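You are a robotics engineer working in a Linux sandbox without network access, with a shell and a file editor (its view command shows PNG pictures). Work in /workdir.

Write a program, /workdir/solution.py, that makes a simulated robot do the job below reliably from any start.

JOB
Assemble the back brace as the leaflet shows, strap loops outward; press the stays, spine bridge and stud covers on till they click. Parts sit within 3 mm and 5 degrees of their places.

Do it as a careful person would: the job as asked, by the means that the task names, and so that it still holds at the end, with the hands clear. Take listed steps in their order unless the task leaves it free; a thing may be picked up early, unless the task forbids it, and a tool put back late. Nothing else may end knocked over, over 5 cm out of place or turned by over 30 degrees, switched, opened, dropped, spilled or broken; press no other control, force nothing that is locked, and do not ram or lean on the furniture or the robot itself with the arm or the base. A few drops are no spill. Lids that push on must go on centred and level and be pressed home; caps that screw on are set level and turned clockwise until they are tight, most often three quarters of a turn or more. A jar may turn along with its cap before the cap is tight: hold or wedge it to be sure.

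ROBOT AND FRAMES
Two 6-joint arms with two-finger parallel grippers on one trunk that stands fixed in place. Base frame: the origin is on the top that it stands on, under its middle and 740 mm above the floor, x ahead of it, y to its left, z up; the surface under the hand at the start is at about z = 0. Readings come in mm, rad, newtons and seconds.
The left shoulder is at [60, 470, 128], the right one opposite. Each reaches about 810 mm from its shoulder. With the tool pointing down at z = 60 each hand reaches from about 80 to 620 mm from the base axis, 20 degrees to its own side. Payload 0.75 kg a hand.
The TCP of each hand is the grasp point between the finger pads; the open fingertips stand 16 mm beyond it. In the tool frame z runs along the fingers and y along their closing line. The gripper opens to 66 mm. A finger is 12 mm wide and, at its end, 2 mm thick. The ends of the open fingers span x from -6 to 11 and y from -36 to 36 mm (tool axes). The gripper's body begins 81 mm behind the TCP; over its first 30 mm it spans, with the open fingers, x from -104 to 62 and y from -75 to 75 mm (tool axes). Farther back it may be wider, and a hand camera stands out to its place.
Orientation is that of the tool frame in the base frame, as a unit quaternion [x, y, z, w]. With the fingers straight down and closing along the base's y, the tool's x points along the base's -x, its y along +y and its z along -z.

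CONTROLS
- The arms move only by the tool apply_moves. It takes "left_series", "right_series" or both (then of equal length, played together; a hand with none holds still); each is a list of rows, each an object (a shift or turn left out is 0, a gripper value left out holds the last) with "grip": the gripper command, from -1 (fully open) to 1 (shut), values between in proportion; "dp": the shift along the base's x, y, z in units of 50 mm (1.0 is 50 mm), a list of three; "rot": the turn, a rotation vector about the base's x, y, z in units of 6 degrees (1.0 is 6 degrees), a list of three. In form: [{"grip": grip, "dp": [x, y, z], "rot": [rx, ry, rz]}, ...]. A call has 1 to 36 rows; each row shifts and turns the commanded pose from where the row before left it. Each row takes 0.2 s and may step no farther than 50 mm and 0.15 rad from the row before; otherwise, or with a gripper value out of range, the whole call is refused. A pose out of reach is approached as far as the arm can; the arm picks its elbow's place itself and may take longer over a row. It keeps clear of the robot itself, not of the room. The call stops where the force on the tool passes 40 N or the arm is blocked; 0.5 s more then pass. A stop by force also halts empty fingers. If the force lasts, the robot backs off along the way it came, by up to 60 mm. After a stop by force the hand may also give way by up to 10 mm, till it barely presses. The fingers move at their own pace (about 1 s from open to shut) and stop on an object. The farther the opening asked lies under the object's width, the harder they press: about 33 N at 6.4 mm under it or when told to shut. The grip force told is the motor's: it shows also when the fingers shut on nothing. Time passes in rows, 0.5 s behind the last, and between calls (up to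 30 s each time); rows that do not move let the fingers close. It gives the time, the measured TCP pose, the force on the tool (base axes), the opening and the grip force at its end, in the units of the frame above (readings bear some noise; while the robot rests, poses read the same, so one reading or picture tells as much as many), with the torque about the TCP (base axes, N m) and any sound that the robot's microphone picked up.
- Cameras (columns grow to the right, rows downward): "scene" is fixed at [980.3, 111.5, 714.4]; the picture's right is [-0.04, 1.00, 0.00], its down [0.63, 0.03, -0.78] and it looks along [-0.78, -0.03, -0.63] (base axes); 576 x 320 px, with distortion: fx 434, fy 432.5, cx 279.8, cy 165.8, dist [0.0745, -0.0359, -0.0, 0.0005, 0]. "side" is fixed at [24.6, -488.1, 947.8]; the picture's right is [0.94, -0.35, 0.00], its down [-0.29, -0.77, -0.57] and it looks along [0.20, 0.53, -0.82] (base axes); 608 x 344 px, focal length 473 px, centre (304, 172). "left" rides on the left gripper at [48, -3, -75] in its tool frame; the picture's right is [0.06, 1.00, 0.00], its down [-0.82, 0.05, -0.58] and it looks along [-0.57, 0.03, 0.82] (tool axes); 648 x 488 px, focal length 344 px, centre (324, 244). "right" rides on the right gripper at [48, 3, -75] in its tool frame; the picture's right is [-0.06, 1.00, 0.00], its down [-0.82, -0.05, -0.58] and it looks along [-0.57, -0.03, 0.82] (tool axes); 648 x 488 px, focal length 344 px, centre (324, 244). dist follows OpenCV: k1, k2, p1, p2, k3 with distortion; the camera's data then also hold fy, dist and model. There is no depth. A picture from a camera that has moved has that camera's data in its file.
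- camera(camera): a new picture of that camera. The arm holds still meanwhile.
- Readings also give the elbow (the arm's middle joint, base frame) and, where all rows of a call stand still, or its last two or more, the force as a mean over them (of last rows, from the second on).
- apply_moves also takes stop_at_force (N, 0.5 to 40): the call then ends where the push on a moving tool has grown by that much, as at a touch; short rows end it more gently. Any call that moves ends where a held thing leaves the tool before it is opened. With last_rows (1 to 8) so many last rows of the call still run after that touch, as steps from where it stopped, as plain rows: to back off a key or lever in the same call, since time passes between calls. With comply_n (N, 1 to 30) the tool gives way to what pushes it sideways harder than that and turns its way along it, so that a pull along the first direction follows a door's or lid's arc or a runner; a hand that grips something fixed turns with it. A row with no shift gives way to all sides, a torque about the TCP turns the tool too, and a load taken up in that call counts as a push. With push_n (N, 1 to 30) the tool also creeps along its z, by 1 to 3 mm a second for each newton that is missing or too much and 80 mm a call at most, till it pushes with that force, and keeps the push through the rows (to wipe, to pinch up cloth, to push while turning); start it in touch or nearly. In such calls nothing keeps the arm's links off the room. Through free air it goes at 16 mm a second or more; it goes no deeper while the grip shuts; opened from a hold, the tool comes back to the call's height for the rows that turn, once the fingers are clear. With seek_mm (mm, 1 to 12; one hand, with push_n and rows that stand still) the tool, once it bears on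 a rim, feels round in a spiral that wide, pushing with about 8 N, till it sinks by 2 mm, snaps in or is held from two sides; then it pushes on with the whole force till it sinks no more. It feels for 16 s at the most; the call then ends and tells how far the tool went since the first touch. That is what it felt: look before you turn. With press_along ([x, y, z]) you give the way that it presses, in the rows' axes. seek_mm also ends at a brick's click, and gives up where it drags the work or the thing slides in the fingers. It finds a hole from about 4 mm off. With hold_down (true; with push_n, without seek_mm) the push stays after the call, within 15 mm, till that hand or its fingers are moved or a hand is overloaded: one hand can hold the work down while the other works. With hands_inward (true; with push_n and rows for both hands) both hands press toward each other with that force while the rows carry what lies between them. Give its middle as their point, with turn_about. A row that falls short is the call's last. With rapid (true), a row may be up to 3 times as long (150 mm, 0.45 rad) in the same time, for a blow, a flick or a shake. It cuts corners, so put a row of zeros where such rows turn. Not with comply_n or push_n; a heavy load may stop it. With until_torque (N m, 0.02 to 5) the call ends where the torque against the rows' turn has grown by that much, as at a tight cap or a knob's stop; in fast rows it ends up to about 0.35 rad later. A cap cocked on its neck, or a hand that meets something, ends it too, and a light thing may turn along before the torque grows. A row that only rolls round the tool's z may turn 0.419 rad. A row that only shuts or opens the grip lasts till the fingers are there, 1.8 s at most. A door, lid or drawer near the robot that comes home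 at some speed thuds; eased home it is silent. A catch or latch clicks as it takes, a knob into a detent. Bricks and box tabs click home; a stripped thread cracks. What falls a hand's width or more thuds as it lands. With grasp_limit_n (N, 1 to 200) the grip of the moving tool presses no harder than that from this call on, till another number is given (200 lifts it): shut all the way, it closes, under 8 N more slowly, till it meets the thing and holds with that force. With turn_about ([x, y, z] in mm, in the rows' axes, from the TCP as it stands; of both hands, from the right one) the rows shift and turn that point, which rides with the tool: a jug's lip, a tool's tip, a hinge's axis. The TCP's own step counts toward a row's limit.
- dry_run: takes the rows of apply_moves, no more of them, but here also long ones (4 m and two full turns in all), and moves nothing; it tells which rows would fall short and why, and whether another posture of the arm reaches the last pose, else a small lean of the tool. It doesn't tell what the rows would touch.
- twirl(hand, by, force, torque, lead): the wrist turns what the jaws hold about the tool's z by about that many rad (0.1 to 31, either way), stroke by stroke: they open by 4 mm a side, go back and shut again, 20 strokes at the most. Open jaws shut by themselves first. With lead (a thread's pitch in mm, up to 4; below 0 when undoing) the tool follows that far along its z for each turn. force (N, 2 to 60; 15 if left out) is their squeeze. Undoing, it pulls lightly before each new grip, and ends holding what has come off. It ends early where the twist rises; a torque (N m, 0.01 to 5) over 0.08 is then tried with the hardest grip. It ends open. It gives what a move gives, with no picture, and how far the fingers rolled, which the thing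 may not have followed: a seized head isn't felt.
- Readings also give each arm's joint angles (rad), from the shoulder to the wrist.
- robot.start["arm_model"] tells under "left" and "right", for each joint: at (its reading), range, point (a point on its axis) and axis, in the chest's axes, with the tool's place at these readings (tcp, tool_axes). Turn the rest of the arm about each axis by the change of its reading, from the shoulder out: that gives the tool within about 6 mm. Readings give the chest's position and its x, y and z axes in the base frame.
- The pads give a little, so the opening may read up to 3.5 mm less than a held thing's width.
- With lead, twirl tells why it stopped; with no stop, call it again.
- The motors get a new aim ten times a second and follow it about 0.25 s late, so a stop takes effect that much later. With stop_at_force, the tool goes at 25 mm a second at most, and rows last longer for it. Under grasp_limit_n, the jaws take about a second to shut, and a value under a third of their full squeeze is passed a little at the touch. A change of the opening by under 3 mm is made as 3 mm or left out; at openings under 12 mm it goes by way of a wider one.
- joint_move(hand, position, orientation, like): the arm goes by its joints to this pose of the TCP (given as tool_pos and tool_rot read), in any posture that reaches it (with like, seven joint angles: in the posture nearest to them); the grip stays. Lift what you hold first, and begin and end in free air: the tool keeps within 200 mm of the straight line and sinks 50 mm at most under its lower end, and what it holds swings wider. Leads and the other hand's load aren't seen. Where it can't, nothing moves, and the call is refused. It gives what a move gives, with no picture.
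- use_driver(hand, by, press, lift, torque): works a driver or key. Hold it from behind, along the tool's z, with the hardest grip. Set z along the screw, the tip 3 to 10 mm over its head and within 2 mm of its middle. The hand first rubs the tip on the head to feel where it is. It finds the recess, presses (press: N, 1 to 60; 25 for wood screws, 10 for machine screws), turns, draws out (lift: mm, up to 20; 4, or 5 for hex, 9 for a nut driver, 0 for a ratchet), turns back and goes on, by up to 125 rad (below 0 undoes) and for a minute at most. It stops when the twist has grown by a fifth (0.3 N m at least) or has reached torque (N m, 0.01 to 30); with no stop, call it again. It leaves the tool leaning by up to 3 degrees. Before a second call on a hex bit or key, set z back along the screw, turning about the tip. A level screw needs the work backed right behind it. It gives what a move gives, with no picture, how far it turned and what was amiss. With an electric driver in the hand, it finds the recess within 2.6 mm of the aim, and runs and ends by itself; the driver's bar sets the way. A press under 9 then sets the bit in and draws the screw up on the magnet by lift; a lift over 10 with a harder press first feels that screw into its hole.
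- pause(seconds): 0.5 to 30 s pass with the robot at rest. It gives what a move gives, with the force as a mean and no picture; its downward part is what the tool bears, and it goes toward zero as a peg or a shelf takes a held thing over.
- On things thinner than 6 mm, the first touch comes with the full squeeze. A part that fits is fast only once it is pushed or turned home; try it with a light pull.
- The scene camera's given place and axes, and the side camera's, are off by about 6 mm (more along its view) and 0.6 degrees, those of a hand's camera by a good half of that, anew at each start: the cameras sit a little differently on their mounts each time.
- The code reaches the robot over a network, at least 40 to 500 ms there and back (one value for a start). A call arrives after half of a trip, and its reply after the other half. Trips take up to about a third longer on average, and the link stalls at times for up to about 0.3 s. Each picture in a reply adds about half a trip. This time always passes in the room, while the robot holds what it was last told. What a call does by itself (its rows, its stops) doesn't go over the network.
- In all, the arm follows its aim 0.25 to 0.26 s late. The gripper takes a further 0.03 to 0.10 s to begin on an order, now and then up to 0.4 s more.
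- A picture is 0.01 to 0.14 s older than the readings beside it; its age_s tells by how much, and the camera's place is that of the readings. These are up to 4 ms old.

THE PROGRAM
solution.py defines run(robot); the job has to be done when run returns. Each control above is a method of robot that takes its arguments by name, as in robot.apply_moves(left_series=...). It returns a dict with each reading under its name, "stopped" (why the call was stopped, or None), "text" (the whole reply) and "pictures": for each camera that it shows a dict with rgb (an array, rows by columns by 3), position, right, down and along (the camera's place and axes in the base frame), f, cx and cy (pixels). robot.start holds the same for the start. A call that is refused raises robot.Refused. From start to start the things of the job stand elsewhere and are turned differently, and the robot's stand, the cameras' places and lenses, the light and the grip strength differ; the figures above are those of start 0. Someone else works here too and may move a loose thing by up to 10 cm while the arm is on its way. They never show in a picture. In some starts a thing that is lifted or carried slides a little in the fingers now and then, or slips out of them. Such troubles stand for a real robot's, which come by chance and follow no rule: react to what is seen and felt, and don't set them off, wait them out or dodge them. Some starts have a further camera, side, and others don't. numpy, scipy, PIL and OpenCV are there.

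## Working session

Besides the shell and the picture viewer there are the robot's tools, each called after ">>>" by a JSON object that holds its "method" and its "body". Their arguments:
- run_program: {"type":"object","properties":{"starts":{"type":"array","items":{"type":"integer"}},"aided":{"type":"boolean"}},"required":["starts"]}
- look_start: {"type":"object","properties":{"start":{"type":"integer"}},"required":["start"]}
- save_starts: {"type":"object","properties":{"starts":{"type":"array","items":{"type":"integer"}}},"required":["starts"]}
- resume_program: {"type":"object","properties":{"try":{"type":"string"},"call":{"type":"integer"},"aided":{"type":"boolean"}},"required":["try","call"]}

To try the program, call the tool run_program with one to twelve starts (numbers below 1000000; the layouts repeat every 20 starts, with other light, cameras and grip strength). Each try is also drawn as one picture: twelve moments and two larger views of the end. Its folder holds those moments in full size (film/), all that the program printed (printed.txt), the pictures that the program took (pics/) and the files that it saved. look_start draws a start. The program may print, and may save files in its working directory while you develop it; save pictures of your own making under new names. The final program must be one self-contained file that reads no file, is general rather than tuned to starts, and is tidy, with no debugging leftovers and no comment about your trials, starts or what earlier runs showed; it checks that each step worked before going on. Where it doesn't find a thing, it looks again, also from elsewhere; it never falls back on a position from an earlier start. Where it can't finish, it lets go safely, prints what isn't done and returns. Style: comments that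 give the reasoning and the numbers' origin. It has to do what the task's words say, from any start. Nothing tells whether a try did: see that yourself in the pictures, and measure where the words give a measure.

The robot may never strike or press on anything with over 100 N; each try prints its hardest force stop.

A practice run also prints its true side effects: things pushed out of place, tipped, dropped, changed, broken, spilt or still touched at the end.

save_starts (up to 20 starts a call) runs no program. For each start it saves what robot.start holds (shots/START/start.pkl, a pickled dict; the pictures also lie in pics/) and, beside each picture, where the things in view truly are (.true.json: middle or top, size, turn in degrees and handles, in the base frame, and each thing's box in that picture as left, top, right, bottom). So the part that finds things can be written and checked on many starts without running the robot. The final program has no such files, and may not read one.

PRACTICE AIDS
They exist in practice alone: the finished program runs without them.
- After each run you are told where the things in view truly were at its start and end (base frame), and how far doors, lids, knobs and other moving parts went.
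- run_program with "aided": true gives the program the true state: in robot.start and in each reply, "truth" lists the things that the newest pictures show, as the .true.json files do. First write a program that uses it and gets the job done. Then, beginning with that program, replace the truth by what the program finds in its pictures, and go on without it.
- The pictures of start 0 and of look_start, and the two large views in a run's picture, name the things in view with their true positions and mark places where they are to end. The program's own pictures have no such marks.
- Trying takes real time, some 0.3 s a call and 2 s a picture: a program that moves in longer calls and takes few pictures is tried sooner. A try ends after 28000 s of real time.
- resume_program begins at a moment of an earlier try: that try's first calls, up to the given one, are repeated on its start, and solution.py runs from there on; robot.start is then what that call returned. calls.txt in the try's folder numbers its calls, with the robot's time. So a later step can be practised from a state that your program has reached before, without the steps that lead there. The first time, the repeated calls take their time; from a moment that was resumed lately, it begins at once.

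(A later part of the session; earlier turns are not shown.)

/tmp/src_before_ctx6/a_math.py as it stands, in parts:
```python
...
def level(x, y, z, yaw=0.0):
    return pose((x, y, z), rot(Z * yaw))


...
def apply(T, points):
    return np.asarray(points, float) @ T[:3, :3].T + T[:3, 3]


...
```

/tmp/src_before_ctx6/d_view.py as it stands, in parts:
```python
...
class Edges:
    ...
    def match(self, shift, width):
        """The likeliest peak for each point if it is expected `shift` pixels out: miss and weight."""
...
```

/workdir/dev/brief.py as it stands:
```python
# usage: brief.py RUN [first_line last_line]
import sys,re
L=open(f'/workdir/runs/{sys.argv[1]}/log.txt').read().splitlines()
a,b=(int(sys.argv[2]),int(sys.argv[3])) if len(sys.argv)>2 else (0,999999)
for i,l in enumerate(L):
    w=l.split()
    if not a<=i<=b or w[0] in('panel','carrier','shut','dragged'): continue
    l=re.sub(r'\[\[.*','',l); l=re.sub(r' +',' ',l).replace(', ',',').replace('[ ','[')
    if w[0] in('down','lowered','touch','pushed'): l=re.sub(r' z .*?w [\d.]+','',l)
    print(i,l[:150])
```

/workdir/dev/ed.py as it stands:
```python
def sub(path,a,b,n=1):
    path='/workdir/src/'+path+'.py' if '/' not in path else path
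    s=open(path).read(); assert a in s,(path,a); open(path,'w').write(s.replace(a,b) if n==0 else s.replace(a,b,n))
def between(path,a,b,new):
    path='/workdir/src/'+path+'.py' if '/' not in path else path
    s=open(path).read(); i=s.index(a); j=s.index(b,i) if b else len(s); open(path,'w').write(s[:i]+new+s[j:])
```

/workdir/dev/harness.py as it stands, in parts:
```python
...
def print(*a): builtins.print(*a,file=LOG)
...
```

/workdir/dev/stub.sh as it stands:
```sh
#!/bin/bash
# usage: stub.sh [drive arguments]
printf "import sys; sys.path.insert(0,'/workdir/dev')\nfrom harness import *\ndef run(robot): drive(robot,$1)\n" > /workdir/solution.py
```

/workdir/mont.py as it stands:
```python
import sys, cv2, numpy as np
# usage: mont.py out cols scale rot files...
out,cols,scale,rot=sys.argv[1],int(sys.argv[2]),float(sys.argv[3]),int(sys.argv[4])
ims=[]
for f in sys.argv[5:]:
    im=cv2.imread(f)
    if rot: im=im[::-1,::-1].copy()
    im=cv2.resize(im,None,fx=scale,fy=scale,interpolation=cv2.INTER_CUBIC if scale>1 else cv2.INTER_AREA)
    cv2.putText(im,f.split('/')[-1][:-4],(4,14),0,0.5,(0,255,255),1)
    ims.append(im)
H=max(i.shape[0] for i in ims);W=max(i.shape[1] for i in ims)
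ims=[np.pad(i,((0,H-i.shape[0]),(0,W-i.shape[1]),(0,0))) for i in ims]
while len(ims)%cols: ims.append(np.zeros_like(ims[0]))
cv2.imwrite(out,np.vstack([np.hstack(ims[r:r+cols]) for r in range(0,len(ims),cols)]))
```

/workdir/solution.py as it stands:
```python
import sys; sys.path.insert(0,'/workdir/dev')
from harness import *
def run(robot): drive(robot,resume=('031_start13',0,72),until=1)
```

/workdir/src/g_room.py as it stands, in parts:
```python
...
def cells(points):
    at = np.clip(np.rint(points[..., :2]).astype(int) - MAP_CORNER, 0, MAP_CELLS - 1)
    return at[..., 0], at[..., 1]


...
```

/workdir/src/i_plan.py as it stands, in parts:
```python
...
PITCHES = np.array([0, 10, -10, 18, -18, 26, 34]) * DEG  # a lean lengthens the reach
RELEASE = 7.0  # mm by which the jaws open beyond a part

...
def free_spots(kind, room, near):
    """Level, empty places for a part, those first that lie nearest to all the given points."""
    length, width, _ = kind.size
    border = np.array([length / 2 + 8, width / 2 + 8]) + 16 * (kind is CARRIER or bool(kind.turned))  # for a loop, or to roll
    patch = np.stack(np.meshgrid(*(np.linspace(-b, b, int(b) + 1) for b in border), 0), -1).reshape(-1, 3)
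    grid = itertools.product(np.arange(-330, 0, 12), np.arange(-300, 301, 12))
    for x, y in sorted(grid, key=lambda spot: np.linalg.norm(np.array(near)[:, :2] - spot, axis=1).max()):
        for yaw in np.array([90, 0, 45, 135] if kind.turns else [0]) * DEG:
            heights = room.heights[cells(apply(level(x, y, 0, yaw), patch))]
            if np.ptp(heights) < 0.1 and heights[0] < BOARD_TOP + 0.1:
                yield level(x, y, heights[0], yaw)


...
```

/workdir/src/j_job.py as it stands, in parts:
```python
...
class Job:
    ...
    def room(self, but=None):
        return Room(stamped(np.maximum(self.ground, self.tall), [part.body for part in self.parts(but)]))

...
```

```bash
cd /workdir; python dev/brief.py 032_start13 | cut -c1-170; dev/stub.sh "resume=('031_start12',2,250),until=3"
```

```text
0  stock 19 of 19 [('pley',-236,-296,0,0),('pley',-247,-115,0,0),('pley',-149,-177,9,0),('pley',-213,46,0,0),('sdge',-155,0,16,0),('sver',-121,251,9,0),
1 0 long stay* [25. 71. 12.] ('left',(0,8.5,0,0),3.1,True)
2  lying #10 160 0.96 0.9 [-0.4 0. 0.8 -0.1 0.3 -0.1] z 12.9
3  down @109 [1. -1. 1.8] 
5  travel 80 True @110 z 19.5 F [-2. 3. 2.] w 6.7 
6  lowered 0.2 @120 
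7 0 long stay [-318. 108. 0.] ('left',(-22,2.5,0,0),3.3,True)
8  lying #11 182 1.0 1.0 [-1.1 -0.3 -0.4 0. 0.6 0.1] z -0.4
9  down @133 [0.1 0. 0.2] 
11  held #12 162 0.78 0.7 [0. -0.4 -0.2 0.2 0.2 -0.1] z 46.3
13  lowered 2.8 @149 
14  held #13 160 0.92 0.89 [-0.1 -0. -0.8 0. 1.8 0. ] z 38.5
16  lowered 2.9 @163 
17  held #14 158 0.87 0.85 [0.4 0. -0.1 -0. 1.6 0. ] z 38.5
19  lowered 1.1 @178 
20  seated #15 179 1.0 1.0 [0.9 -0.7 2. 0. 1. 0.1] z 15.0
21  touch left (0,9.0,90,0) 1.2 @196 
22  pushed @200 [0.2 -0. -0.3] snap 
23 Not fitted: long stay (step 2),short stay (step 3),short stay (step 4),spine bridge (step 5),pulley carrier (step 6),pulley carrier (step 7),pulley (s
24 done 1 cpu 12 MB 240
```

>>> {"method": "resume_program", "body": {"try": "031_start12", "call": 250, "aided": true}}

```text
start 12: the program ran to its end; ended at 751 s after 222 calls; force stops 0; side effects: none; picture: runs/033_start12/film.png
truly, at the start (base frame, mm): pulley carrier middle [405.0, -128.0, 24.0], turned -90.0 degrees; lace pulley middle [112.0, 67.0, 4.0], turned 101.0 degrees; lace pulley middle [149.0, -3.0, 4.0], turned 164.0 degrees; lace pulley middle [104.0, -94.0, 4.0], turned 97.0 degrees; pulley cover middle [426.0, -230.0, 16.0], turned 87.0 degrees; pulley carrier middle [405.0, 222.0, 24.0], turned -90.0 degrees; lace pulley middle [145.0, -185.0, 4.0], turned -57.0 degrees; lace pulley middle [234.0, -185.0, 13.0], turned 93.0 degrees; lace pulley middle [201.0, -239.0, 13.0], turned -30.0 degrees; pulley cover middle [405.0, -290.0, 24.0], turned -90.0 degrees; short stay middle [405.0, 376.0, 21.0], turned -90.0 degrees; long stay middle [405.0, 420.0, 21.0], turned -90.0 degrees; long stay middle [405.0, 332.0, 21.0], turned -90.0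 degrees; short stay middle [405.0, 288.0, 21.0], turned -90.0 degrees; stud cover middle [289.0, 417.0, 15.0], turned -112.0 degrees; stud cover middle [150.0, 268.0, 6.0], turned 149.0 degrees
truly, at the end (base frame, mm): pulley carrier middle [405.0, -128.0, 24.0], turned -90.0 degrees; lace pulley middle [112.0, 67.0, 4.0], turned 101.0 degrees; lace pulley middle [149.0, -3.0, 4.0], turned 164.0 degrees; lace pulley middle [104.0, -94.0, 4.0], turned 97.0 degrees; pulley cover middle [426.0, -230.0, 16.0], turned 87.0 degrees; pulley carrier middle [405.0, 222.0, 24.0], turned -90.0 degrees; lace pulley middle [145.0, -185.0, 4.0], turned -57.0 degrees; lace pulley middle [234.0, -185.0, 13.0], turned 93.0 degrees; lace pulley middle [201.0, -239.0, 13.0], turned -30.0 degrees; pulley cover middle [405.0, -290.0, 24.0], turned -90.0 degrees; short stay middle [380.0, 102.0, 17.0], turned 90.0 degrees; long stay middle [380.0, 70.0, 17.0], turned -90.0 degrees; long stay middle [380.0, 38.0, 17.0], turned -90.0 degrees; short stay middle [405.0, 288.0, 21.0], turned -89.0 degrees; stud cover middle [289.0, 417.0, 15.0], turned -112.0 degrees; stud cover middle [150.0, 268.0, 6.0], turned 149.0 degrees
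Step 3: the short stay did not click, and shows its underside.
Not fitted: short stay (step 4), spine bridge (step 5), pulley carrier
done 3 cpu 16 MB 239
```

```bash
cd /workdir; cut -c1-150 runs/033_start12/log.txt | sed -n 8,50p
```

```text
   lowered 0.4 @302 z 16.5 F [ 0. -1.  2.] w 12.8    [[-0.0,-0.2,-7.1],[-0.2,-0.0,-4.6],[-0.3,0.2,-2.5],[-0.4,0.2,-0.4]]
   seated #12 146 1.0 1.0 [ 0.4 -0.4  0.5  0.2  0.6  0.1] z 13.5
   touch left (0, 9.0, 90, 0) 0.0 @321 z 21.0 F [-0.  2. 12.] w 22.3    [[0.4,-0.4,-3.8],[0.2,-0.1,-2.2],[0.0,0.1,-0.3],[-0.1,0.1,0.0],[-0.1,0.1,0.0],
   pushed @332 z 21.4 F [-6.  6. 33.] w 21.6 [-0.2 -0.1 -0.4]   [[-1.0,2.0,13.0,0.1,-0.1,-0.0],[1.0,-1.0,15.0,0.2,-0.1,-0.1],[-2.0,3.0,18.0,0.2,-0.1,-
Step 3: the short stay did not click, and shows its underside.
   stock 17 of 17 [('stay', 25, 234, 17, 0), ('stay^', 1, 48, 12, 0)]
2 short stay^ [ 1. 48. 12.] ('left', (0, 1.5, 0, 0), 3.3, False)
   lying #23 149 1.0 1.0 [-0.1 -0.4 -0.   0.   0.2  0. ] z 12.3
   down @369 z 13.5 F [-0.  0.  2.] w 25.8 [ 0.3 -0.4  0.3]   
   shut @370 z 12.8 F [ 2. -1.  5.] w 12.8    
   lowered 1.0 @380 z 1.5 F [ 0. -1.  2.] w 12.8    [[-0.2,0.1,-1.0]]
2 short stay^ [-282.  108.    0.] ('left', (-48, 1.5, 180, -35), 9.1, True)
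   lying #24 100 1.0 1.0 [-0.7  0.7 -0.1 -0.  -0.1  0.2] z -0.1
   down @393 z 4.1 F [-3.  7.  2.] w 25.8 [ 0.3 -1.9  0.1]   
   shut @394 z 4.1 F [-2.  5.  1.] w 12.8    
   lowered 1.2 @403 z 112.4 F [ 1. -1.  2.] w 12.8    [[-0.3,-0.4,-1.2]]
   swung @404 z 112.5 F [-2. -0. 10.] w 12.8 [-0.5 -1.9 -0.1]   
   swung @405 z 112.4 F [-0. -4.  7.] w 12.6 [-1.5 -1.6  1. ]   
   swung @406 z 110.2 F [ 2. -3.  7.] w 12.8 [-2.4 -2.4  2. ]   
   swung @407 z 105.5 F [ 1. -2.  7.] w 12.8 [-3.9 -3.2  3.4]   
   swung @408 z 99.5 F [ 0. -3.  6.] w 12.8 [-3.6 -4.2  4.2]   
   swung @409 z 92.2 F [ 0. -2.  4.] w 12.8 [-3.4 -5.   4.3]   
   swung @410 z 82.8 F [ 1. -2.  4.] w 12.8 [-3.5 -5.6  4.6]   
   swung @411 z 72.4 F [ 1. -1.  5.] w 12.8 [-3.8 -5.2  4.5]   
   swung @412 z 60.8 F [ 2. -1.  4.] w 12.8 [-3.7 -5.2  4.2]   
   swung @413 z 48.4 F [ 2. -0.  4.] w 12.8 [-3.1 -5.   3.6]   
   swung @414 z 34.7 F [ 1. -1.  3.] w 12.8 [-2.2 -4.3  3.4]   
   swung @415 z 20.5 F [ 1. -1.  2.] w 12.6 [-1.8 -4.5  3.1]   
   swung @416 z 5.9 F [ 2. -0.  4.] w 12.6 [-1.3 -4.1  3. ]   
2 short stay [-306.  144.    0.] ('left', (-15, 2.5, 0, 10), 3.6, True)
   lying #25 148 1.0 1.0 [-4.6 -3.3 -0.2  0.   0.3 -1. ] z -0.2
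   down @429 z 4.2 F [-1. -2.  3.] w 26.0 [-0.2  0.5 -1. ]   
   shut @430 z 3.8 F [-1.  1.  2.] w 12.8    
   held #26 127 0.55 0.32 [ 0.2 -0.2  0.2  0.1 -0.2  0. ] z 45.5
   panel #26 183 0.92 0.64 [-0.2 -0.1 -0.3 -0.  -0.   0.1] z -0.3
   lowered 0.5 @445 z 17.4 F [-1.  4.  6.] w 12.8    [[1.3,-1.0,-5.9],[1.0,-0.8,-4.2],[0.0,0.3,-0.8],[-0.3,0.5,-0.6],[-0.5,0.5,-0.5]]
   seated #27 149 1.0 1.0 [ 0.4 -0.7  0.8  0.1  0.3  0.2] z 13.8
   touch left (0, 9.0, 90, 0) 1.1 @463 z 22.1 F [ 2. -3.  8.] w 22.3    [[0.7,-0.7,-5.4],[0.2,0.1,-3.2],[-0.4,0.8,-1.7],[-1.4,1.7,-1.4],[-2.0,2.5,-1.2
   pushed @466 z 21.4 F [-1.  2. 19.] w 22.3 [-1.6  1.9 -0.4]  snap [[-2.0,2.0,10.0,0.2,-0.3,-0.1],[-1.0,1.0,14.0,0.3,-0.5,0.0],[-1.0,2.0,19.0,0.4,-0.
Not fitted: short stay (step 4), spine bridge (step 5), pulley carrier (step 6), pulley carrier (step 7), pulley (step 8), pulley (step 9), pulley (st
done 3 cpu 16 MB 239
```

View /workdir/runs/033_start12/film.png

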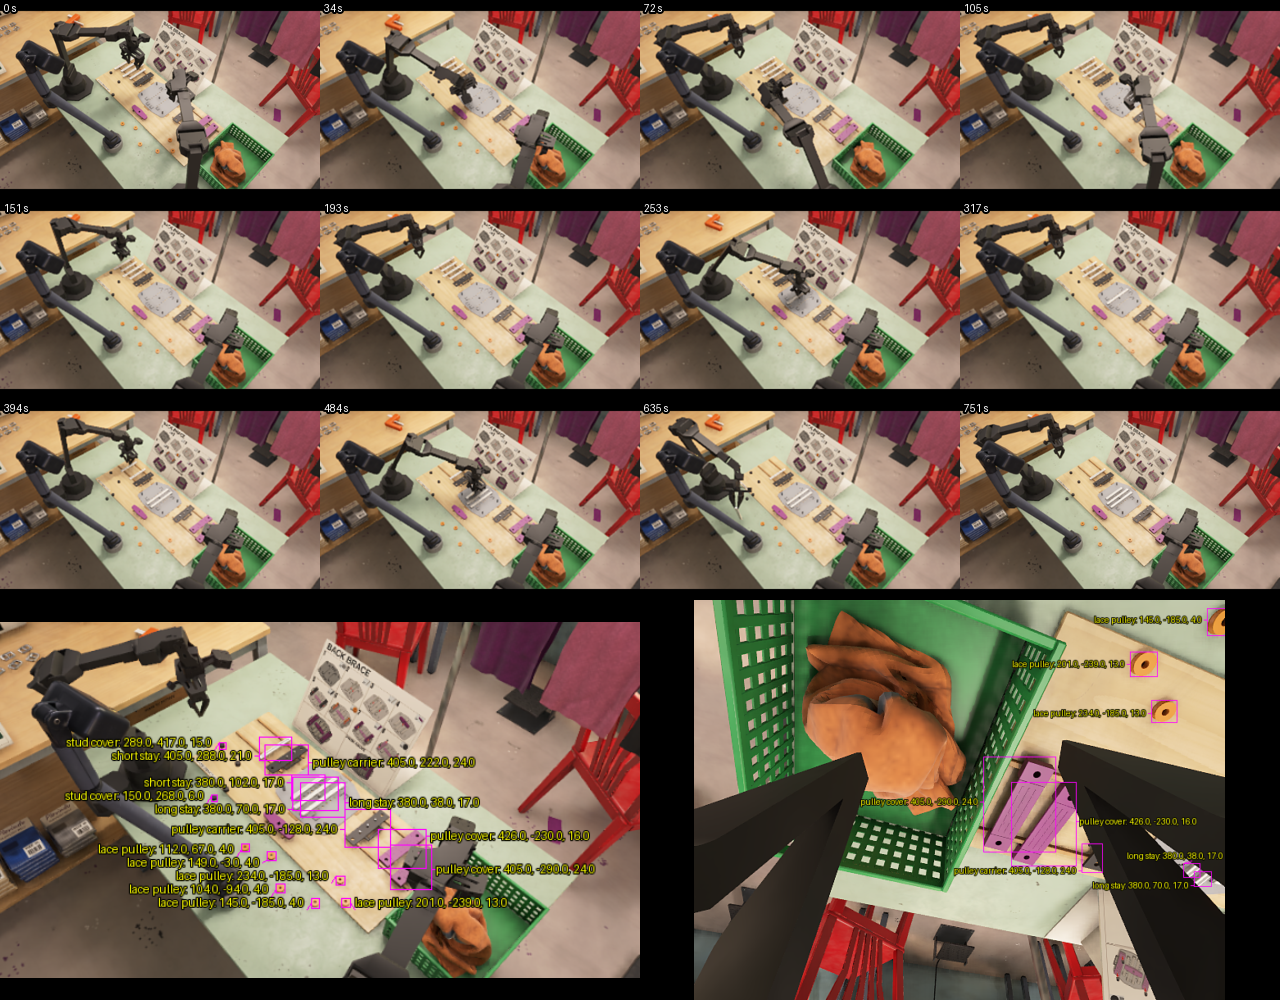

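```bash
cd /workdir/dev; python - <<'EOF'
from ed import *
sub('i_plan','''            heights = room.heights[cells(apply(level(x, y, 0, yaw), patch))]
            if np.ptp(heights) < 0.1 and heights[0] < BOARD_TOP + 0.1:''','''            points = apply(level(x, y, 0, yaw), patch)
            heights = room.heights[cells(points)]
            if np.ptp(heights) < 0.1 and heights[0] < BOARD_TOP + 0.1 and points[:, 0].min() > TABLE_BACK:''')
sub('i_plan','''RELEASE = ''','''TABLE_BACK = -340.0  # nothing is laid down behind this line, a hand's width from the table's edge
RELEASE = ''')
EOF
cd ..; cat dev/digest.py; dev/stub.sh "drops=range(4,19)"
```

```text
import sys,re,glob
import numpy as np
for pat in sys.argv[1:]:
  for d in sorted(glob.glob(f'/workdir/runs/{pat}*')):
    out=[]; step='?'; clicks=[]; prev=''
    for l in open(d+'/log.txt'):
        l=l.rstrip(); w=l.split()
        if re.match(r'\d+ ',l):
            step=w[0]; m=re.search(r"\), ([\d.]+), (True|False)",l)
            if m and float(m[1])>9.5 or '*' in l or 'None' in l: out.append(f'[{l[:70]}]')
        elif w[0]=='Step': out.append('!'+l[5:60])
        elif w[0] in('lying','seated','held'):
            s=float(w[3]); v=np.array(re.search(r'\[(.*?)\]',l)[1].split(),float)
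            if s<(0.72 if w[0]!='held' else 0.6) or np.abs(v[:3]).max()>2.5 or np.abs(v[3:]).max()>3: out.append(f'{step}:{w[0]}{w[1]} {s} {v.round(1).tolist()}'.replace(', ',','))
        elif w[0]=='down':
            v=np.array(re.findall(r'\[(.*?)\]',l)[1].split(),float)
            if np.abs(v).max()>1.7: out.append(f'{step}:down{w[1]}{v.tolist()}'.replace(', ',','))
        elif w[0]=='lowered':
            if float(w[1])>2: out.append(f'{step}:low {w[1]}')
        elif w[0]=='travel' and (w[1]!='80' or w[2]=='True'): out.append(f'{step}:tr{w[1]}{w[2][0]}')
        elif w[0]=='pushed':
            clicks.append(re.search(r'F \[.*?(\d+)\.\]',l)[1]+('' if 'snap' in l else '?'))
        elif w[0]=='stock' and w[1]!=w[3]: out.append('STOCK '+w[1]+'/'+w[3])
    print(d.split('/')[-1],'clicks',' '.join(clicks),'|',' '.join(out))
```

>>> {"method": "run_program", "body": {"starts": [17,18,19,7], "aided": true}}

```text
start 17: the program ran to its end; ended at 4963 s after 2679 calls; force stops 0; side effects: none; picture: runs/034_start17/film.png
truly, at the start (base frame, mm): pulley carrier middle [405.0, -228.0, 24.0], turned -90.0 degrees; lace pulley middle [230.0, -195.0, 13.0], turned 176.0 degrees; lace pulley middle [74.0, 8.0, 4.0], turned -20.0 degrees; lace pulley middle [240.0, -258.0, 13.0], turned 92.0 degrees; pulley cover middle [405.0, -315.0, 24.0], turned -90.0 degrees; pulley carrier middle [405.0, 122.0, 24.0], turned -90.0 degrees; lace pulley middle [214.0, -135.0, 13.0], turned 130.0 degrees; lace pulley middle [168.0, -27.0, 4.0], turned 67.0 degrees; lace pulley middle [60.0, -94.0, 4.0], turned 113.0 degrees; pulley cover middle [355.0, -392.0, 16.0], turned 95.0 degrees; short stay middle [405.0, 276.0, 21.0], turned -90.0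 degrees; long stay middle [405.0, 320.0, 21.0], turned -90.0 degrees; long stay middle [405.0, 232.0, 21.0], turned -90.0 degrees; short stay middle [405.0, 188.0, 21.0], turned -90.0 degrees; stud cover middle [192.0, 97.0, 15.0], turned 129.0 degrees; stud cover middle [41.0, 123.0, 6.0], turned 123.0 degrees
truly, at the end (base frame, mm): pulley carrier middle [382.0, -143.0, 20.0], turned -89.0 degrees; lace pulley middle [381.0, -135.0, 22.0], turned 136.0 degrees; lace pulley middle [412.0, 45.0, 22.0], turned -117.0 degrees; lace pulley middle [351.0, -135.0, 22.0], turned 65.0 degrees; pulley cover middle [380.0, 46.0, 25.0], turned 90.0 degrees; pulley carrier middle [381.0, 53.0, 20.0], turned 91.0 degrees; lace pulley middle [412.0, -135.0, 22.0], turned 77.0 degrees; lace pulley middle [381.0, 45.0, 22.0], turned 60.0 degrees; lace pulley middle [350.0, 44.0, 22.0], turned -30.0 degrees; pulley cover middle [382.0, -134.0, 34.0], turned 90.0 degrees; short stay middle [381.0, 4.0, 17.0], turned -90.0 degrees; long stay middle [381.0, -28.0, 17.0], turned -89.0 degrees; long stay middle [381.0, -60.0, 17.0], turned -90.0 degrees; short stay middle [382.0, -92.0, 17.0], turned 91.0 degrees; stud cover middle [187.0, 93.0, 15.0], turned 128.0 degrees; stud cover middle [421.0, -108.0, 22.0], turned -90.0 degrees
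Step 15: the pulley cover would not go on.
Step 15: the pulley cover is not between the fingers.
Step 15: the pulley cover does not sit at its place.
Step 15: the pulley cover does not sit at its place.
Step 15: no pulley cover is to be seen.
Step 15: no pulley cover is to be seen.
Step 15: no pulley cover is to be seen.
Step 18: the fingers cannot get at the stud cover.
Step 18: the fingers cannot get at the stud cover.
Step 18: the fingers cannot get at the stud cover.
Step 18: the stud cover would not go on.
Step 18: the fingers cannot get at the stud cover.
Step 18: the stud cover has got out of reach.
Step 18: the fingers cannot get at the stud cover.
Step 18: the stud cover would not go on.
Step 18: the stud cover has slid too far in the fingers.
Step 18: the fingers cannot get at the stud cover.
Step 18: the fingers cannot get at the stud cover.
GIVING UP step 18 failed 12 times
Not fitted: stud cover (step 18), stud cover (step 19).
done 17 cpu 1661 MB 648

start 18: the program ran to its end; ended at 2990 s after 1741 calls; force stops 0; side effects: none; picture: runs/034_start18/film.png
truly, at the start (base frame, mm): pulley carrier middle [318.0, -165.0, 22.0], turned 86.0 degrees; lace pulley middle [244.0, -92.0, 13.0], turned -120.0 degrees; lace pulley middle [142.0, -22.0, 4.0], turned -66.0 degrees; lace pulley middle [147.0, -284.0, 4.0], turned -62.0 degrees; pulley cover middle [405.0, -265.0, 24.0], turned -90.0 degrees; pulley carrier middle [405.0, 172.0, 24.0], turned -90.0 degrees; lace pulley middle [181.0, -138.0, 10.0], turned 169.0 degrees; lace pulley middle [181.0, -208.0, 11.0], turned 147.0 degrees; lace pulley middle [137.0, 22.0, 4.0], turned -63.0 degrees; pulley cover middle [405.0, -340.0, 24.0], turned -90.0 degrees; short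 stay middle [405.0, 326.0, 21.0], turned -90.0 degrees; long stay middle [405.0, 370.0, 21.0], turned -90.0 degrees; long stay middle [405.0, 282.0, 21.0], turned -90.0 degrees; short stay middle [405.0, 238.0, 21.0], turned -90.0 degrees; stud cover middle [246.0, 170.0, 15.0], turned 160.0 degrees; stud cover middle [163.0, 211.0, 6.0], turned -29.0 degrees
truly, at the end (base frame, mm): pulley carrier middle [381.0, -92.0, 20.0], turned -90.0 degrees; lace pulley middle [350.0, 95.0, 22.0], turned -119.0 degrees; lace pulley middle [381.0, 95.0, 22.0], turned -109.0 degrees; lace pulley middle [351.0, -84.0, 22.0], turned -134.0 degrees; pulley cover middle [381.0, 95.0, 25.0], turned 90.0 degrees; pulley carrier middle [381.0, 103.0, 20.0], turned 90.0 degrees; lace pulley middle [381.0, -84.0, 22.0], turned 97.0 degrees; lace pulley middle [413.0, -84.0, 22.0], turned 47.0 degrees; lace pulley middle [412.0, 95.0, 22.0], turned -44.0 degrees; pulley cover middle [381.0, -84.0, 25.0], turned -90.0 degrees; short stay middle [381.0, 53.0, 17.0], turned -90.0 degrees; long stay middle [381.0, 21.0, 17.0], turned -90.0 degrees; long stay middle [381.0, -11.0, 17.0], turned -90.0 degrees; short stay middle [381.0, -43.0, 17.0], turned -90.0 degrees; stud cover middle [441.0, -85.0, 38.0], turned 160.0 degrees; stud cover middle [321.0, 95.0, 38.0], turned 42.0 degrees
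Step 9: the fingers met something on the way down to the pulley.
Step 12: the pulley is no longer where it was.
The brace is assembled.
done 19 cpu 232 MB 399

start 19: the program ran to its end; ended at 2509 s after 1693 calls; force stops 0; side effects: none; picture: runs/034_start19/film.png
truly, at the start (base frame, mm): pulley carrier middle [405.0, -128.0, 24.0], turned -90.0 degrees; lace pulley middle [250.0, -235.0, 13.0], turned 80.0 degrees; lace pulley middle [156.0, 27.0, 4.0], turned -168.0 degrees; lace pulley middle [148.0, -136.0, 4.0], turned 139.0 degrees; pulley cover middle [367.0, -220.0, 16.0], turned -86.0 degrees; pulley carrier middle [405.0, 222.0, 24.0], turned -90.0 degrees; lace pulley middle [150.0, 107.0, 4.0], turned 115.0 degrees; lace pulley middle [173.0, -233.0, 4.0], turned 103.0 degrees; lace pulley middle [155.0, -44.0, 4.0], turned 38.0 degrees; pulley cover middle [405.0, -290.0, 24.0], turned -90.0 degrees; short stay middle [405.0, 376.0, 21.0], turned -90.0 degrees; long stay middle [405.0, 420.0, 21.0], turned -90.0 degrees; long stay middle [405.0, 332.0, 21.0], turned -90.0 degrees; short stay middle [405.0, 288.0, 21.0], turned -90.0 degrees; stud cover middle [263.0, 396.0, 15.0], turned -150.0 degrees; stud cover middle [195.0, 266.0, 15.0], turned -90.0 degrees
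truly, at the end (base frame, mm): pulley carrier middle [380.0, -43.0, 20.0], turned -91.0 degrees; lace pulley middle [382.0, 144.0, 22.0], turned -137.0 degrees; lace pulley middle [411.0, -35.0, 22.0], turned 16.0 degrees; pulley cover middle [381.0, 145.0, 25.0], turned 90.0 degrees; pulley carrier middle [382.0, 152.0, 20.0], turned 89.0 degrees; lace pulley middle [412.0, 144.0, 22.0], turned 123.0 degrees; lace pulley middle [380.0, -34.0, 22.0], turned 92.0 degrees; lace pulley middle [351.0, 144.0, 22.0], turned 148.0 degrees; pulley cover middle [379.0, -35.0, 25.0], turned -91.0 degrees; short stay middle [381.0, 103.0, 17.0], turned -90.0 degrees; long stay middle [381.0, 71.0, 17.0], turned -90.0 degrees; long stay middle [380.0, 39.0, 17.0], turned -91.0 degrees; short stay middle [380.0, 7.0, 17.0], turned -91.0 degrees; stud cover middle [321.0, 145.0, 38.0], turned 120.0 degrees; stud cover middle [440.0, -36.0, 38.0], turned -71.0 degrees; stud cover middle [320.0, -35.0, 38.0], turned 168.0 degrees
The brace is assembled.
done 19 cpu 182 MB 378

start 7: the program ran to its end; ended at 2469 s after 1554 calls; force stops 0; side effects: none; picture: runs/034_start7/film.png
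truly, at the start (base frame, mm): pulley carrier middle [391.0, -184.0, 24.0], turned -100.0 degrees; lace pulley middle [145.0, 42.0, 4.0], turned 142.0 degrees; lace pulley middle [189.0, -110.0, 13.0], turned -91.0 degrees; lace pulley middle [97.0, -42.0, 4.0], turned 175.0 degrees; pulley cover middle [405.0, -265.0, 24.0], turned -90.0 degrees; pulley carrier middle [405.0, 172.0, 24.0], turned -90.0 degrees; lace pulley middle [157.0, -182.0, 4.0], turned -41.0 degrees; lace pulley middle [148.0, -45.0, 4.0], turned -64.0 degrees; lace pulley middle [146.0, -279.0, 4.0], turned -109.0 degrees; pulley cover middle [482.0, -333.0, 13.0], turned -103.0 degrees; short stay middle [405.0, 326.0, 21.0], turned -90.0 degrees; long stay middle [405.0, 370.0, 21.0], turned -90.0 degrees; long stay middle [405.0, 282.0, 21.0], turned -90.0 degrees; short stay middle [405.0, 238.0, 21.0], turned -90.0 degrees; stud cover middle [269.0, 290.0, 15.0], turned -83.0 degrees; stud cover middle [262.0, 244.0, 15.0], turned -99.0 degrees
truly, at the end (base frame, mm): pulley carrier middle [381.0, -93.0, 20.0], turned -90.0 degrees; lace pulley middle [412.0, 95.0, 22.0], turned -44.0 degrees; lace pulley middle [412.0, -86.0, 22.0], turned -158.0 degrees; lace pulley middle [382.0, 95.0, 22.0], turned 13.0 degrees; pulley cover middle [381.0, 95.0, 25.0], turned 90.0 degrees; pulley carrier middle [382.0, 103.0, 20.0], turned 90.0 degrees; lace pulley middle [381.0, -85.0, 22.0], turned -94.0 degrees; lace pulley middle [351.0, 96.0, 22.0], turned 2.0 degrees; lace pulley middle [350.0, -85.0, 22.0], turned 170.0 degrees; pulley cover middle [381.0, -85.0, 25.0], turned -90.0 degrees; short stay middle [381.0, 53.0, 17.0], turned -90.0 degrees; long stay middle [381.0, 21.0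, 17.0], turned -90.0 degrees; long stay middle [381.0, -11.0, 17.0], turned -90.0 degrees; short stay middle [381.0, -43.0, 17.0], turned -90.0 degrees; stud cover middle [441.0, 95.0, 38.0], turned 51.0 degrees; stud cover middle [321.0, 95.0, 38.0], turned -114.0 degrees
The brace is assembled.
done 19 cpu 132 MB 354
```

```bash
cd /workdir; python dev/brief.py 034_start17 | cut -c1-140 | awk '/^[0-9]+ 14 pulley cover/ && !f {f=1} f' | head -60
```

```text
208 14 pulley cover [-25. -347. 8.] ('right',(25,5.0,0,0),3.3,True)
209  lying #191 162 1.0 1.0 [-0.1 0.2 1.1 0.3 0.1 -0.1] z 9.1
210  travel 80 False @1149 z 70.1 F [-0. -0. 2.] w 65.7 
211  down @1158 [-0.8 -0.2 -0.9] 
213 Step 15: the right arm was stopped: injected.
214  stock 4 of 5 []
215  stock 5 of 5 [('pver',4,-129,15,10)]
216 14 pulley cover [4. -129. 15.] ('right',(0,5.0,0,-10),3.5,True)
217  lying #212 203 0.87 0.43 [2.5 -1.8 -2.5 -9.1 -2.4 0.4] z 12.7
218  down @1219 [0.3 -0.2 0. ] 
220  held #213 173 0.64 0.41 [1.7 -0. -2.9 0.9 -1.4 -0.6] z 63.1
222  lowered 13.2 @1237 
223  held #214 184 0.7 0.38 [5.6 0.3 -1.1 -0.4 -0.2 0.6] z 58.7
225  lowered 12.2 @1252 
226  held #215 185 0.7 0.36 [0.7 -0. -0.6 -0.2 0.1 -0. ] z 62.6
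228  lowered 11.2 @1269 
229  held #216 187 0.7 0.36 [0.6 -0. -0.3 -0. -0.2 -0.1] z 62.7
231  lowered 11.0 @1285 
232  held #217 188 0.7 0.36 [0.2 -0. -0.2 -0. 0.1 -0. ] z 62.3
234  lowered 10.8 @1301 
235  held #218 187 0.71 0.36 [0. -0. 0. -0.1 0.1 -0. ] z 62.9
237  lowered 10.7 @1317 
238  held #219 187 0.71 0.37 [0. -0. 0. 0. 0.1 -0. ] z 63.2
240  lowered 10.8 @1332 
241  held #220 187 0.71 0.37 [0. -0. -0. -0. 0.3 -0. ] z 64.9
243  lowered 10.8 @1348 
244  held #221 188 0.71 0.36 [0.2 -0. 0. -0. 0.2 -0.1] z 65.9
246  lowered 10.8 @1363 
247 Step 15: the pulley cover would not go on.
248  stock 5 of 5 [('pver',3,-126,15,27)]
249 14 pulley cover [3. -126. 15.] ('right',(25,8.5,0,0),6.1,True)
250  lying #232 170 0.62 0.46 [0.7 -4.4 3.1 -22.8 0.1 1.8] z 15.5
251  down @1411 [2. 1.3 -0.1] 
252  down @1417 [0.5 -0.2 0. ] 
254 Step 15: the pulley cover is not between the fingers.
255  stock 4 of 5 []
256  stock 4 of 5 []
257  stock 5 of 5 [('pver',3,-133,16,3)]
258 14 pulley cover [3. -133. 16.] ('right',(0,5.0,0,0),3.7,True)
259  lying #263 187 0.74 0.46 [0. 2.6 -3. 3.3 -3.1 -0.3] z 13.3
260  down @1495 [-0.4 -0.6 -0.7] 
262  held #264 174 0.59 0.25 [6.1 0.1 -4.2 1. 2.1 -0.1] z 62.3
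264  lowered 5.2 @1515 
265  seated #265 182 0.81 0.47 [4.5 0. 1.9 0. -2.1 0.1] z 19.9
266 Step 15: the pulley cover does not sit at its place.
267  stock 5 of 5 [('pver',1,-89,18,0)]
268  seated #276 182 0.82 0.47 [4.6 0.3 1.9 -0.1 -1.9 0. ] z 19.7
269 Step 15: the pulley cover does not sit at its place.
270  stock 4 of 5 []
271  stock 4 of 5 []
272  stock 4 of 5 []
273 Step 15: no pulley cover is to be seen.
274  stock 4 of 5 []
275  stock 4 of 5 []
276  stock 4 of 5 []
277 Step 15: no pulley cover is to be seen.
278  stock 4 of 5 []
279  stock 4 of 5 []
280  stock 4 of 5 []
281 Step 15: no pulley cover is to be seen.
```

```bash
cd /workdir; python dev/brief.py 034_start17 282 300| cut -c1-140; python mont.py /tmp/m.png 2 0.67 0 runs/034_start17/fit_212_lying.jpg runs/034_start17/fit_216_held.jpg runs/034_start17/fit_263_lying.jpg runs/034_start17/fit_265_seated.jpg
```

```text
282  stock 5 of 5 [('pver',2,-90,20,6)]
283 14 pulley cover [2. -90. 20.] ('right',(53,5.0,0,-10),6.0,True)
284  lying #377 128 0.7 0.53 [1. 0.6 -1.5 0.2 -0. 0.3] z 18.9
285  down @1776 [-0.2 0.4 -1.1] 
287  travel 80 False @1777 z 31.2 F [0. -1. 4.] w 35.0 
288  held #378 105 0.71 0.13 [2.5 -0.2 -2.5 -0.2 3.8 0.3] z 63.3
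290  lowered 7.5 @1797 
291  seated #379 118 0.69 0.27 [2.1 -0.2 0.5 0.9 -1.7 0.6] z 18.5
292 15 stud cover [-171. 340. 8.] ('left',(0,3.0,0,18),3.9,True)
293  lying #380 66 0.94 0.9 [-0. -0.2 0.5 0.1 -0.1 0. ] z 8.9
294  down @1814 [-0.7 -0.8 -0.2] 
296 Step 16: the left arm was stopped: injected.
297  stock 4 of 4 [('sver',-338,168,0,0),('sver',-188,142,9,0),('sver',-183,211,8,0),('sver',-122,267,9,0)]
298 15 stud cover [-122. 267. 9.] ('left',(0,3.0,0,18),4.3,True)
299  lying #391 67 0.93 0.9 [-0.4 -0.3 -0. -0. -0. 0. ] z 8.9
300  down @1855 [-0.2 -0.4 -0.2] 
```

View /tmp/m.png

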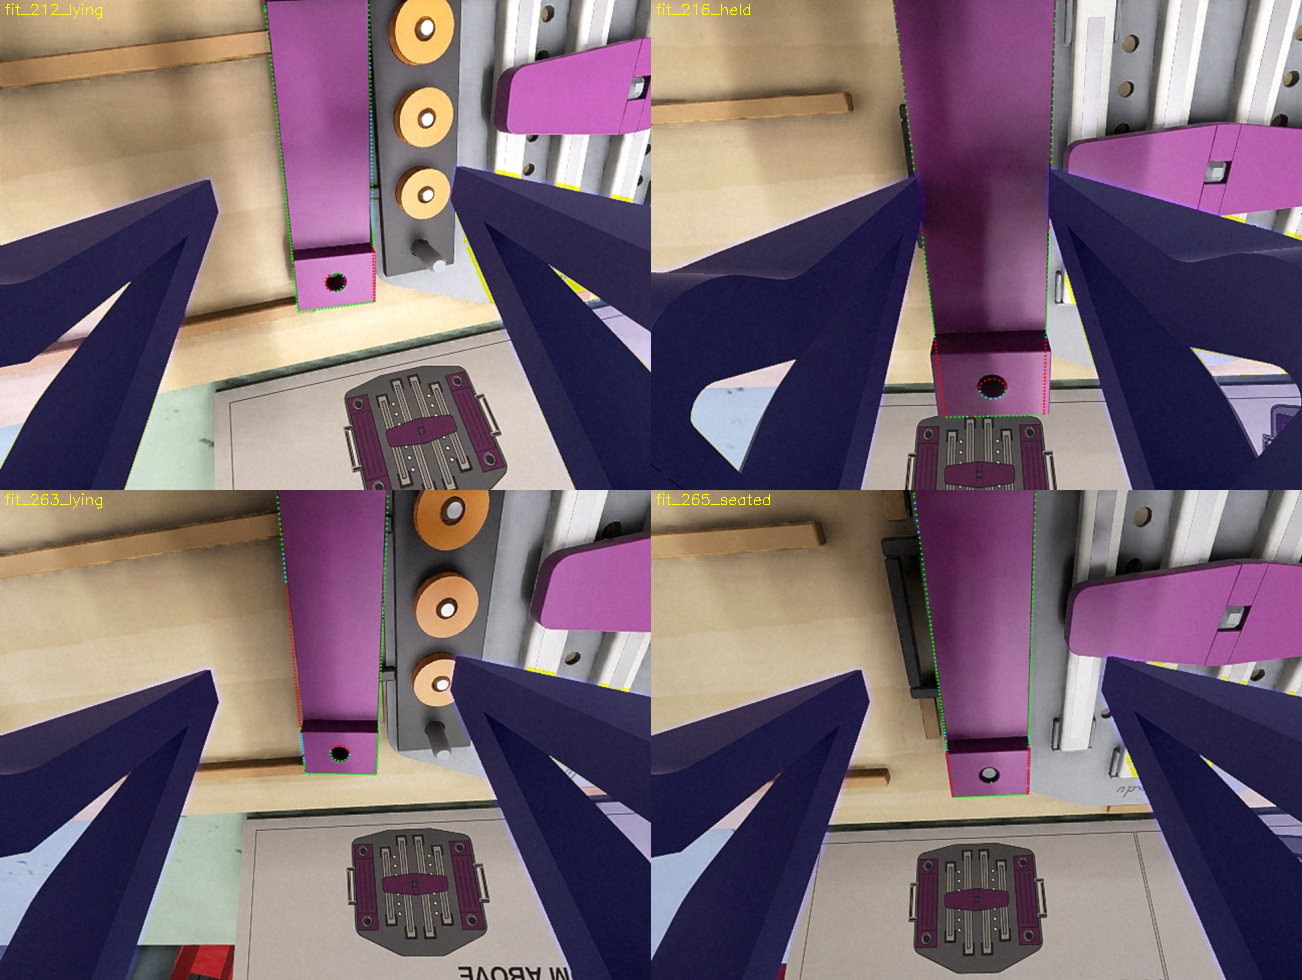

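```bash
cd /workdir; python dev/brief.py 034_start17 300 420| cut -c1-130 | awk '/ 17 stud cover/ && !f {f=1} f' | grep -v " down " | head -64; cat > dev/stats.py <<'EOF'
import sys,re,glob,collections,numpy as np
S=collections.defaultdict(list)
for d in sorted(sum((glob.glob(f'/workdir/runs/{p}*/log.txt') for p in sys.argv[1:]),[])):
    kind=None
    for l in open(d):
        m=re.match(r'\d+ ([a-z *^]+) \[',l); w=l.split()
        if m: kind=m[1]
        elif w[0] in('seated','lying') and kind: S[w[0],kind].append(((float(w[3])+float(w[4]))/2,d.split('/')[3][1:].replace('start',''),w[1]))
for k in sorted(S): print(k,len(S[k]),'median %.2f'%np.median([s[0] for s in S[k]]),' '.join(f'{q:.2f}@{r}{v}' for q,r,v in sorted(S[k])[:5]))
EOF
python dev/stats.py 027 029 030 034
```

```text
335 17 stud cover [-338. 168. -0.] ('right',(0,3.0,0,26),6.3,True)
336  lying #410 62 0.92 0.9 [-0.7 0.7 0.1 0.3 -0. -0. ] z -0.3
337  travel 80 False @2045 z 69.6 F [-0. -7. -0.] w 25.1 
340 Step 18: the right arm was stopped: injected.
341  stock 2 of 2 [('sver',-188,142,8,0),('sver*',39,-61,16,28)]
342 17 stud cover* [39. -61. 16.] None
343 Step 18: the fingers cannot get at the stud cover.
344  stock 2 of 2 [('sver',-188,142,8,0),('sver*',-18,-36,11,37)]
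345 17 stud cover* [-18. -36. 11.] None
346 Step 18: the fingers cannot get at the stud cover.
347  stock 2 of 2 [('sver',-188,142,8,0),('sver*',-20,-5,11,44)]
348 17 stud cover* [-20. -5. 11.] None
349 Step 18: the fingers cannot get at the stud cover.
350  stock 2 of 2 [('sver',-188,142,8,0),('sver',128,-196,7,40)]
351 17 stud cover [-188. 142. 8.] ('right',(0,3.0,0,18),5.1,True)
352  lying #451 65 0.91 0.83 [-0.8 -0.1 0.5 0.3 0.2 -0. ] z 8.7
356  held #452 41 0.98 1.0 [-0.6 0. -0.6 -0.2 0.6 -0. ] z 62.0
358  lowered 6.3 @2183 
359  held #453 41 0.88 0.74 [-0.2 -0. 0.1 -0.1 1.1 0. ] z 63.0
361  lowered 6.1 @2196 
362  held #454 41 0.76 0.39 [0. -0. -0. -0. 0. 0.] z 63.2
364  lowered 5.6 @2209 
365  held #455 39 0.79 0.44 [-1.3 0.1 0.5 0.2 7.4 0. ] z 64.6
367  lowered 5.9 @2221 
368  held #456 39 0.95 1.0 [0. 0.1 -0. 0.2 0.3 0. ] z 66.1
370  lowered 6.1 @2234 
371  held #457 39 0.97 1.0 [0. 0. -0. 0.1 0.1 0. ] z 65.7
373  lowered 6.4 @2247 
374  held #458 38 0.95 1.0 [-0.2 0. 0. 0.1 1.4 0. ] z 68.5
376  lowered 6.3 @2260 
377  held #459 39 0.92 0.88 [-0.1 0. 0. 0.1 1.1 0. ] z 66.6
379  lowered 5.4 @2274 
380  held #460 39 0.92 0.88 [-0.2 0. 0. 0.2 1. 0. ] z 67.3
382  lowered 5.4 @2287 
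383 Step 18: the stud cover would not go on.
384  stock 2 of 2 [('sver',-189,140,9,0),('sver*',26,-2,9,25)]
385 17 stud cover* [26. -2. 9.] None
386 Step 18: the fingers cannot get at the stud cover.
387  stock 2 of 2 [('sver',-190,140,8,0),('sver**',127,-169,8,46)]
388 17 stud cover [-190. 140. 8.] ('right',(0,6.0,0,18),7.7,True)
389  lying #481 63 0.92 0.87 [-0.8 -0. 0.5 -0.1 0.1 -73. ] z 9.0
390 Step 18: the stud cover has got out of reach.
391  stock 2 of 2 [('sver',-190,140,9,0),('sver*',-17,27,11,38)]
392 17 stud cover* [-17. 27. 11.] None
393 Step 18: the fingers cannot get at the stud cover.
394  stock 2 of 2 [('sver',-190,141,9,0),('sver**',131,-179,3,45)]
395 17 stud cover [-190. 141. 9.] ('right',(0,3.0,0,18),7.5,True)
396  lying #502 64 0.92 0.86 [-0.7 0.1 0.3 0. -0. -0. ] z 8.8
399  held #503 45 0.87 0.76 [-1. 0.1 -0.6 -0. 0.7 0. ] z 61.0
401  lowered 6.4 @2422 
402  held #504 45 0.8 0.71 [-0.2 -0.1 0.3 -0.2 -0.1 -0. ] z 65.1
404  lowered 6.7 @2435 
405  held #505 45 0.76 0.64 [-0.1 -0.1 0.1 -0.1 0.3 -0. ] z 65.6
407  lowered 6.9 @2445 
408  held #506 45 0.69 0.37 [0.2 0.1 -0.2 0. 0.2 0. ] z 63.2
410  lowered 6.7 @2456 
411  held #507 45 0.76 0.48 [-0. 0. 0. 0.1 0.1 0. ] z 63.0
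413  lowered 6.7 @2467 
414  held #508 45 0.69 0.32 [0. 0. -0. 0.1 -0. 0. ] z 63.7
416  lowered 6.5 @2480 
417  held #509 44 0.82 0.69 [-0.1 -0. 0. 0. 0.3 0. ] z 63.7
419  lowered 6.5 @2493 
420  held #510 45 0.87 0.75 [-0.1 -0. 0. -0.1 0.5 -0. ] z 63.9
('lying', 'long stay') 36 median 1.00 0.74@30_9#80 0.78@34_17#27 0.83@29_11#27 0.84@30_9#24 0.84@29_11#24
('lying', 'pulley') 100 median 0.81 0.68@29_11#48 0.69@29_5#48 0.69@34_18#131 0.69@34_19#117 0.70@29_4#57
('lying', 'pulley carrier') 40 median 0.81 0.35@30_9#208 0.53@34_7#61 0.63@30_9#189 0.67@30_9#207 0.68@30_9#171
('lying', 'pulley cover') 48 median 1.00 0.42@27_1#77 0.54@34_17#232 0.60@34_17#263 0.61@34_17#377 0.65@34_17#212
('lying', 'pulley*') 2 median 0.66 0.65@34_7#90 0.66@34_7#89
('lying', 'short stay') 33 median 0.95 0.77@27_11#33 0.79@29_11#33 0.83@29_11#30 0.83@29_2#33 0.85@34_18#33
('lying', 'spine bridge') 18 median 1.00 0.84@34_7#47 0.99@34_18#36 0.99@34_18#47 0.99@34_19#47 0.99@34_7#36
('lying', 'stud cover') 71 median 0.92 0.50@27_3#116 0.52@27_3#170 0.54@27_3#98 0.54@27_3#134 0.63@27_3#152
('lying', 'stud cover*') 8 median 0.89 0.82@34_17#405 0.82@34_17#406 0.84@34_19#229 0.89@34_18#248 0.90@34_18#249
('lying', 'stud cover**') 4 median 0.64 0.58@34_19#227 0.62@34_19#244 0.66@34_18#247 0.93@34_18#281
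('seated', 'long stay') 32 median 1.00 0.50@30_9#26 0.99@27_11#26 0.99@30_6#37 0.99@34_18#26 1.00@27_1#26
('seated', 'pulley') 73 median 0.84 0.61@27_3#53 0.62@27_3#63 0.67@29_5#62 0.68@34_19#119 0.69@27_3#59
('seated', 'pulley carrier') 28 median 0.93 0.19@30_9#178 0.21@30_9#130 0.70@27_1#48 0.72@34_18#77 0.73@29_4#50
('seated', 'pulley cover') 26 median 1.00 0.48@34_17#379 0.64@34_17#265 0.65@34_17#276 0.99@34_18#207 0.99@29_2#89
('seated', 'short stay') 28 median 1.00 0.96@34_7#32 0.99@30_8#85 1.00@27_1#34 1.00@27_1#39 1.00@27_11#32
('seated', 'spine bridge') 14 median 1.00 0.99@30_8#88 1.00@27_1#42 1.00@27_11#39 1.00@27_3#38 1.00@29_11#38
('seated', 'stud cover') 45 median 0.89 0.41@34_7#215 0.65@29_11#97 0.66@29_4#90 0.68@30_8#147 0.69@34_17#409
```

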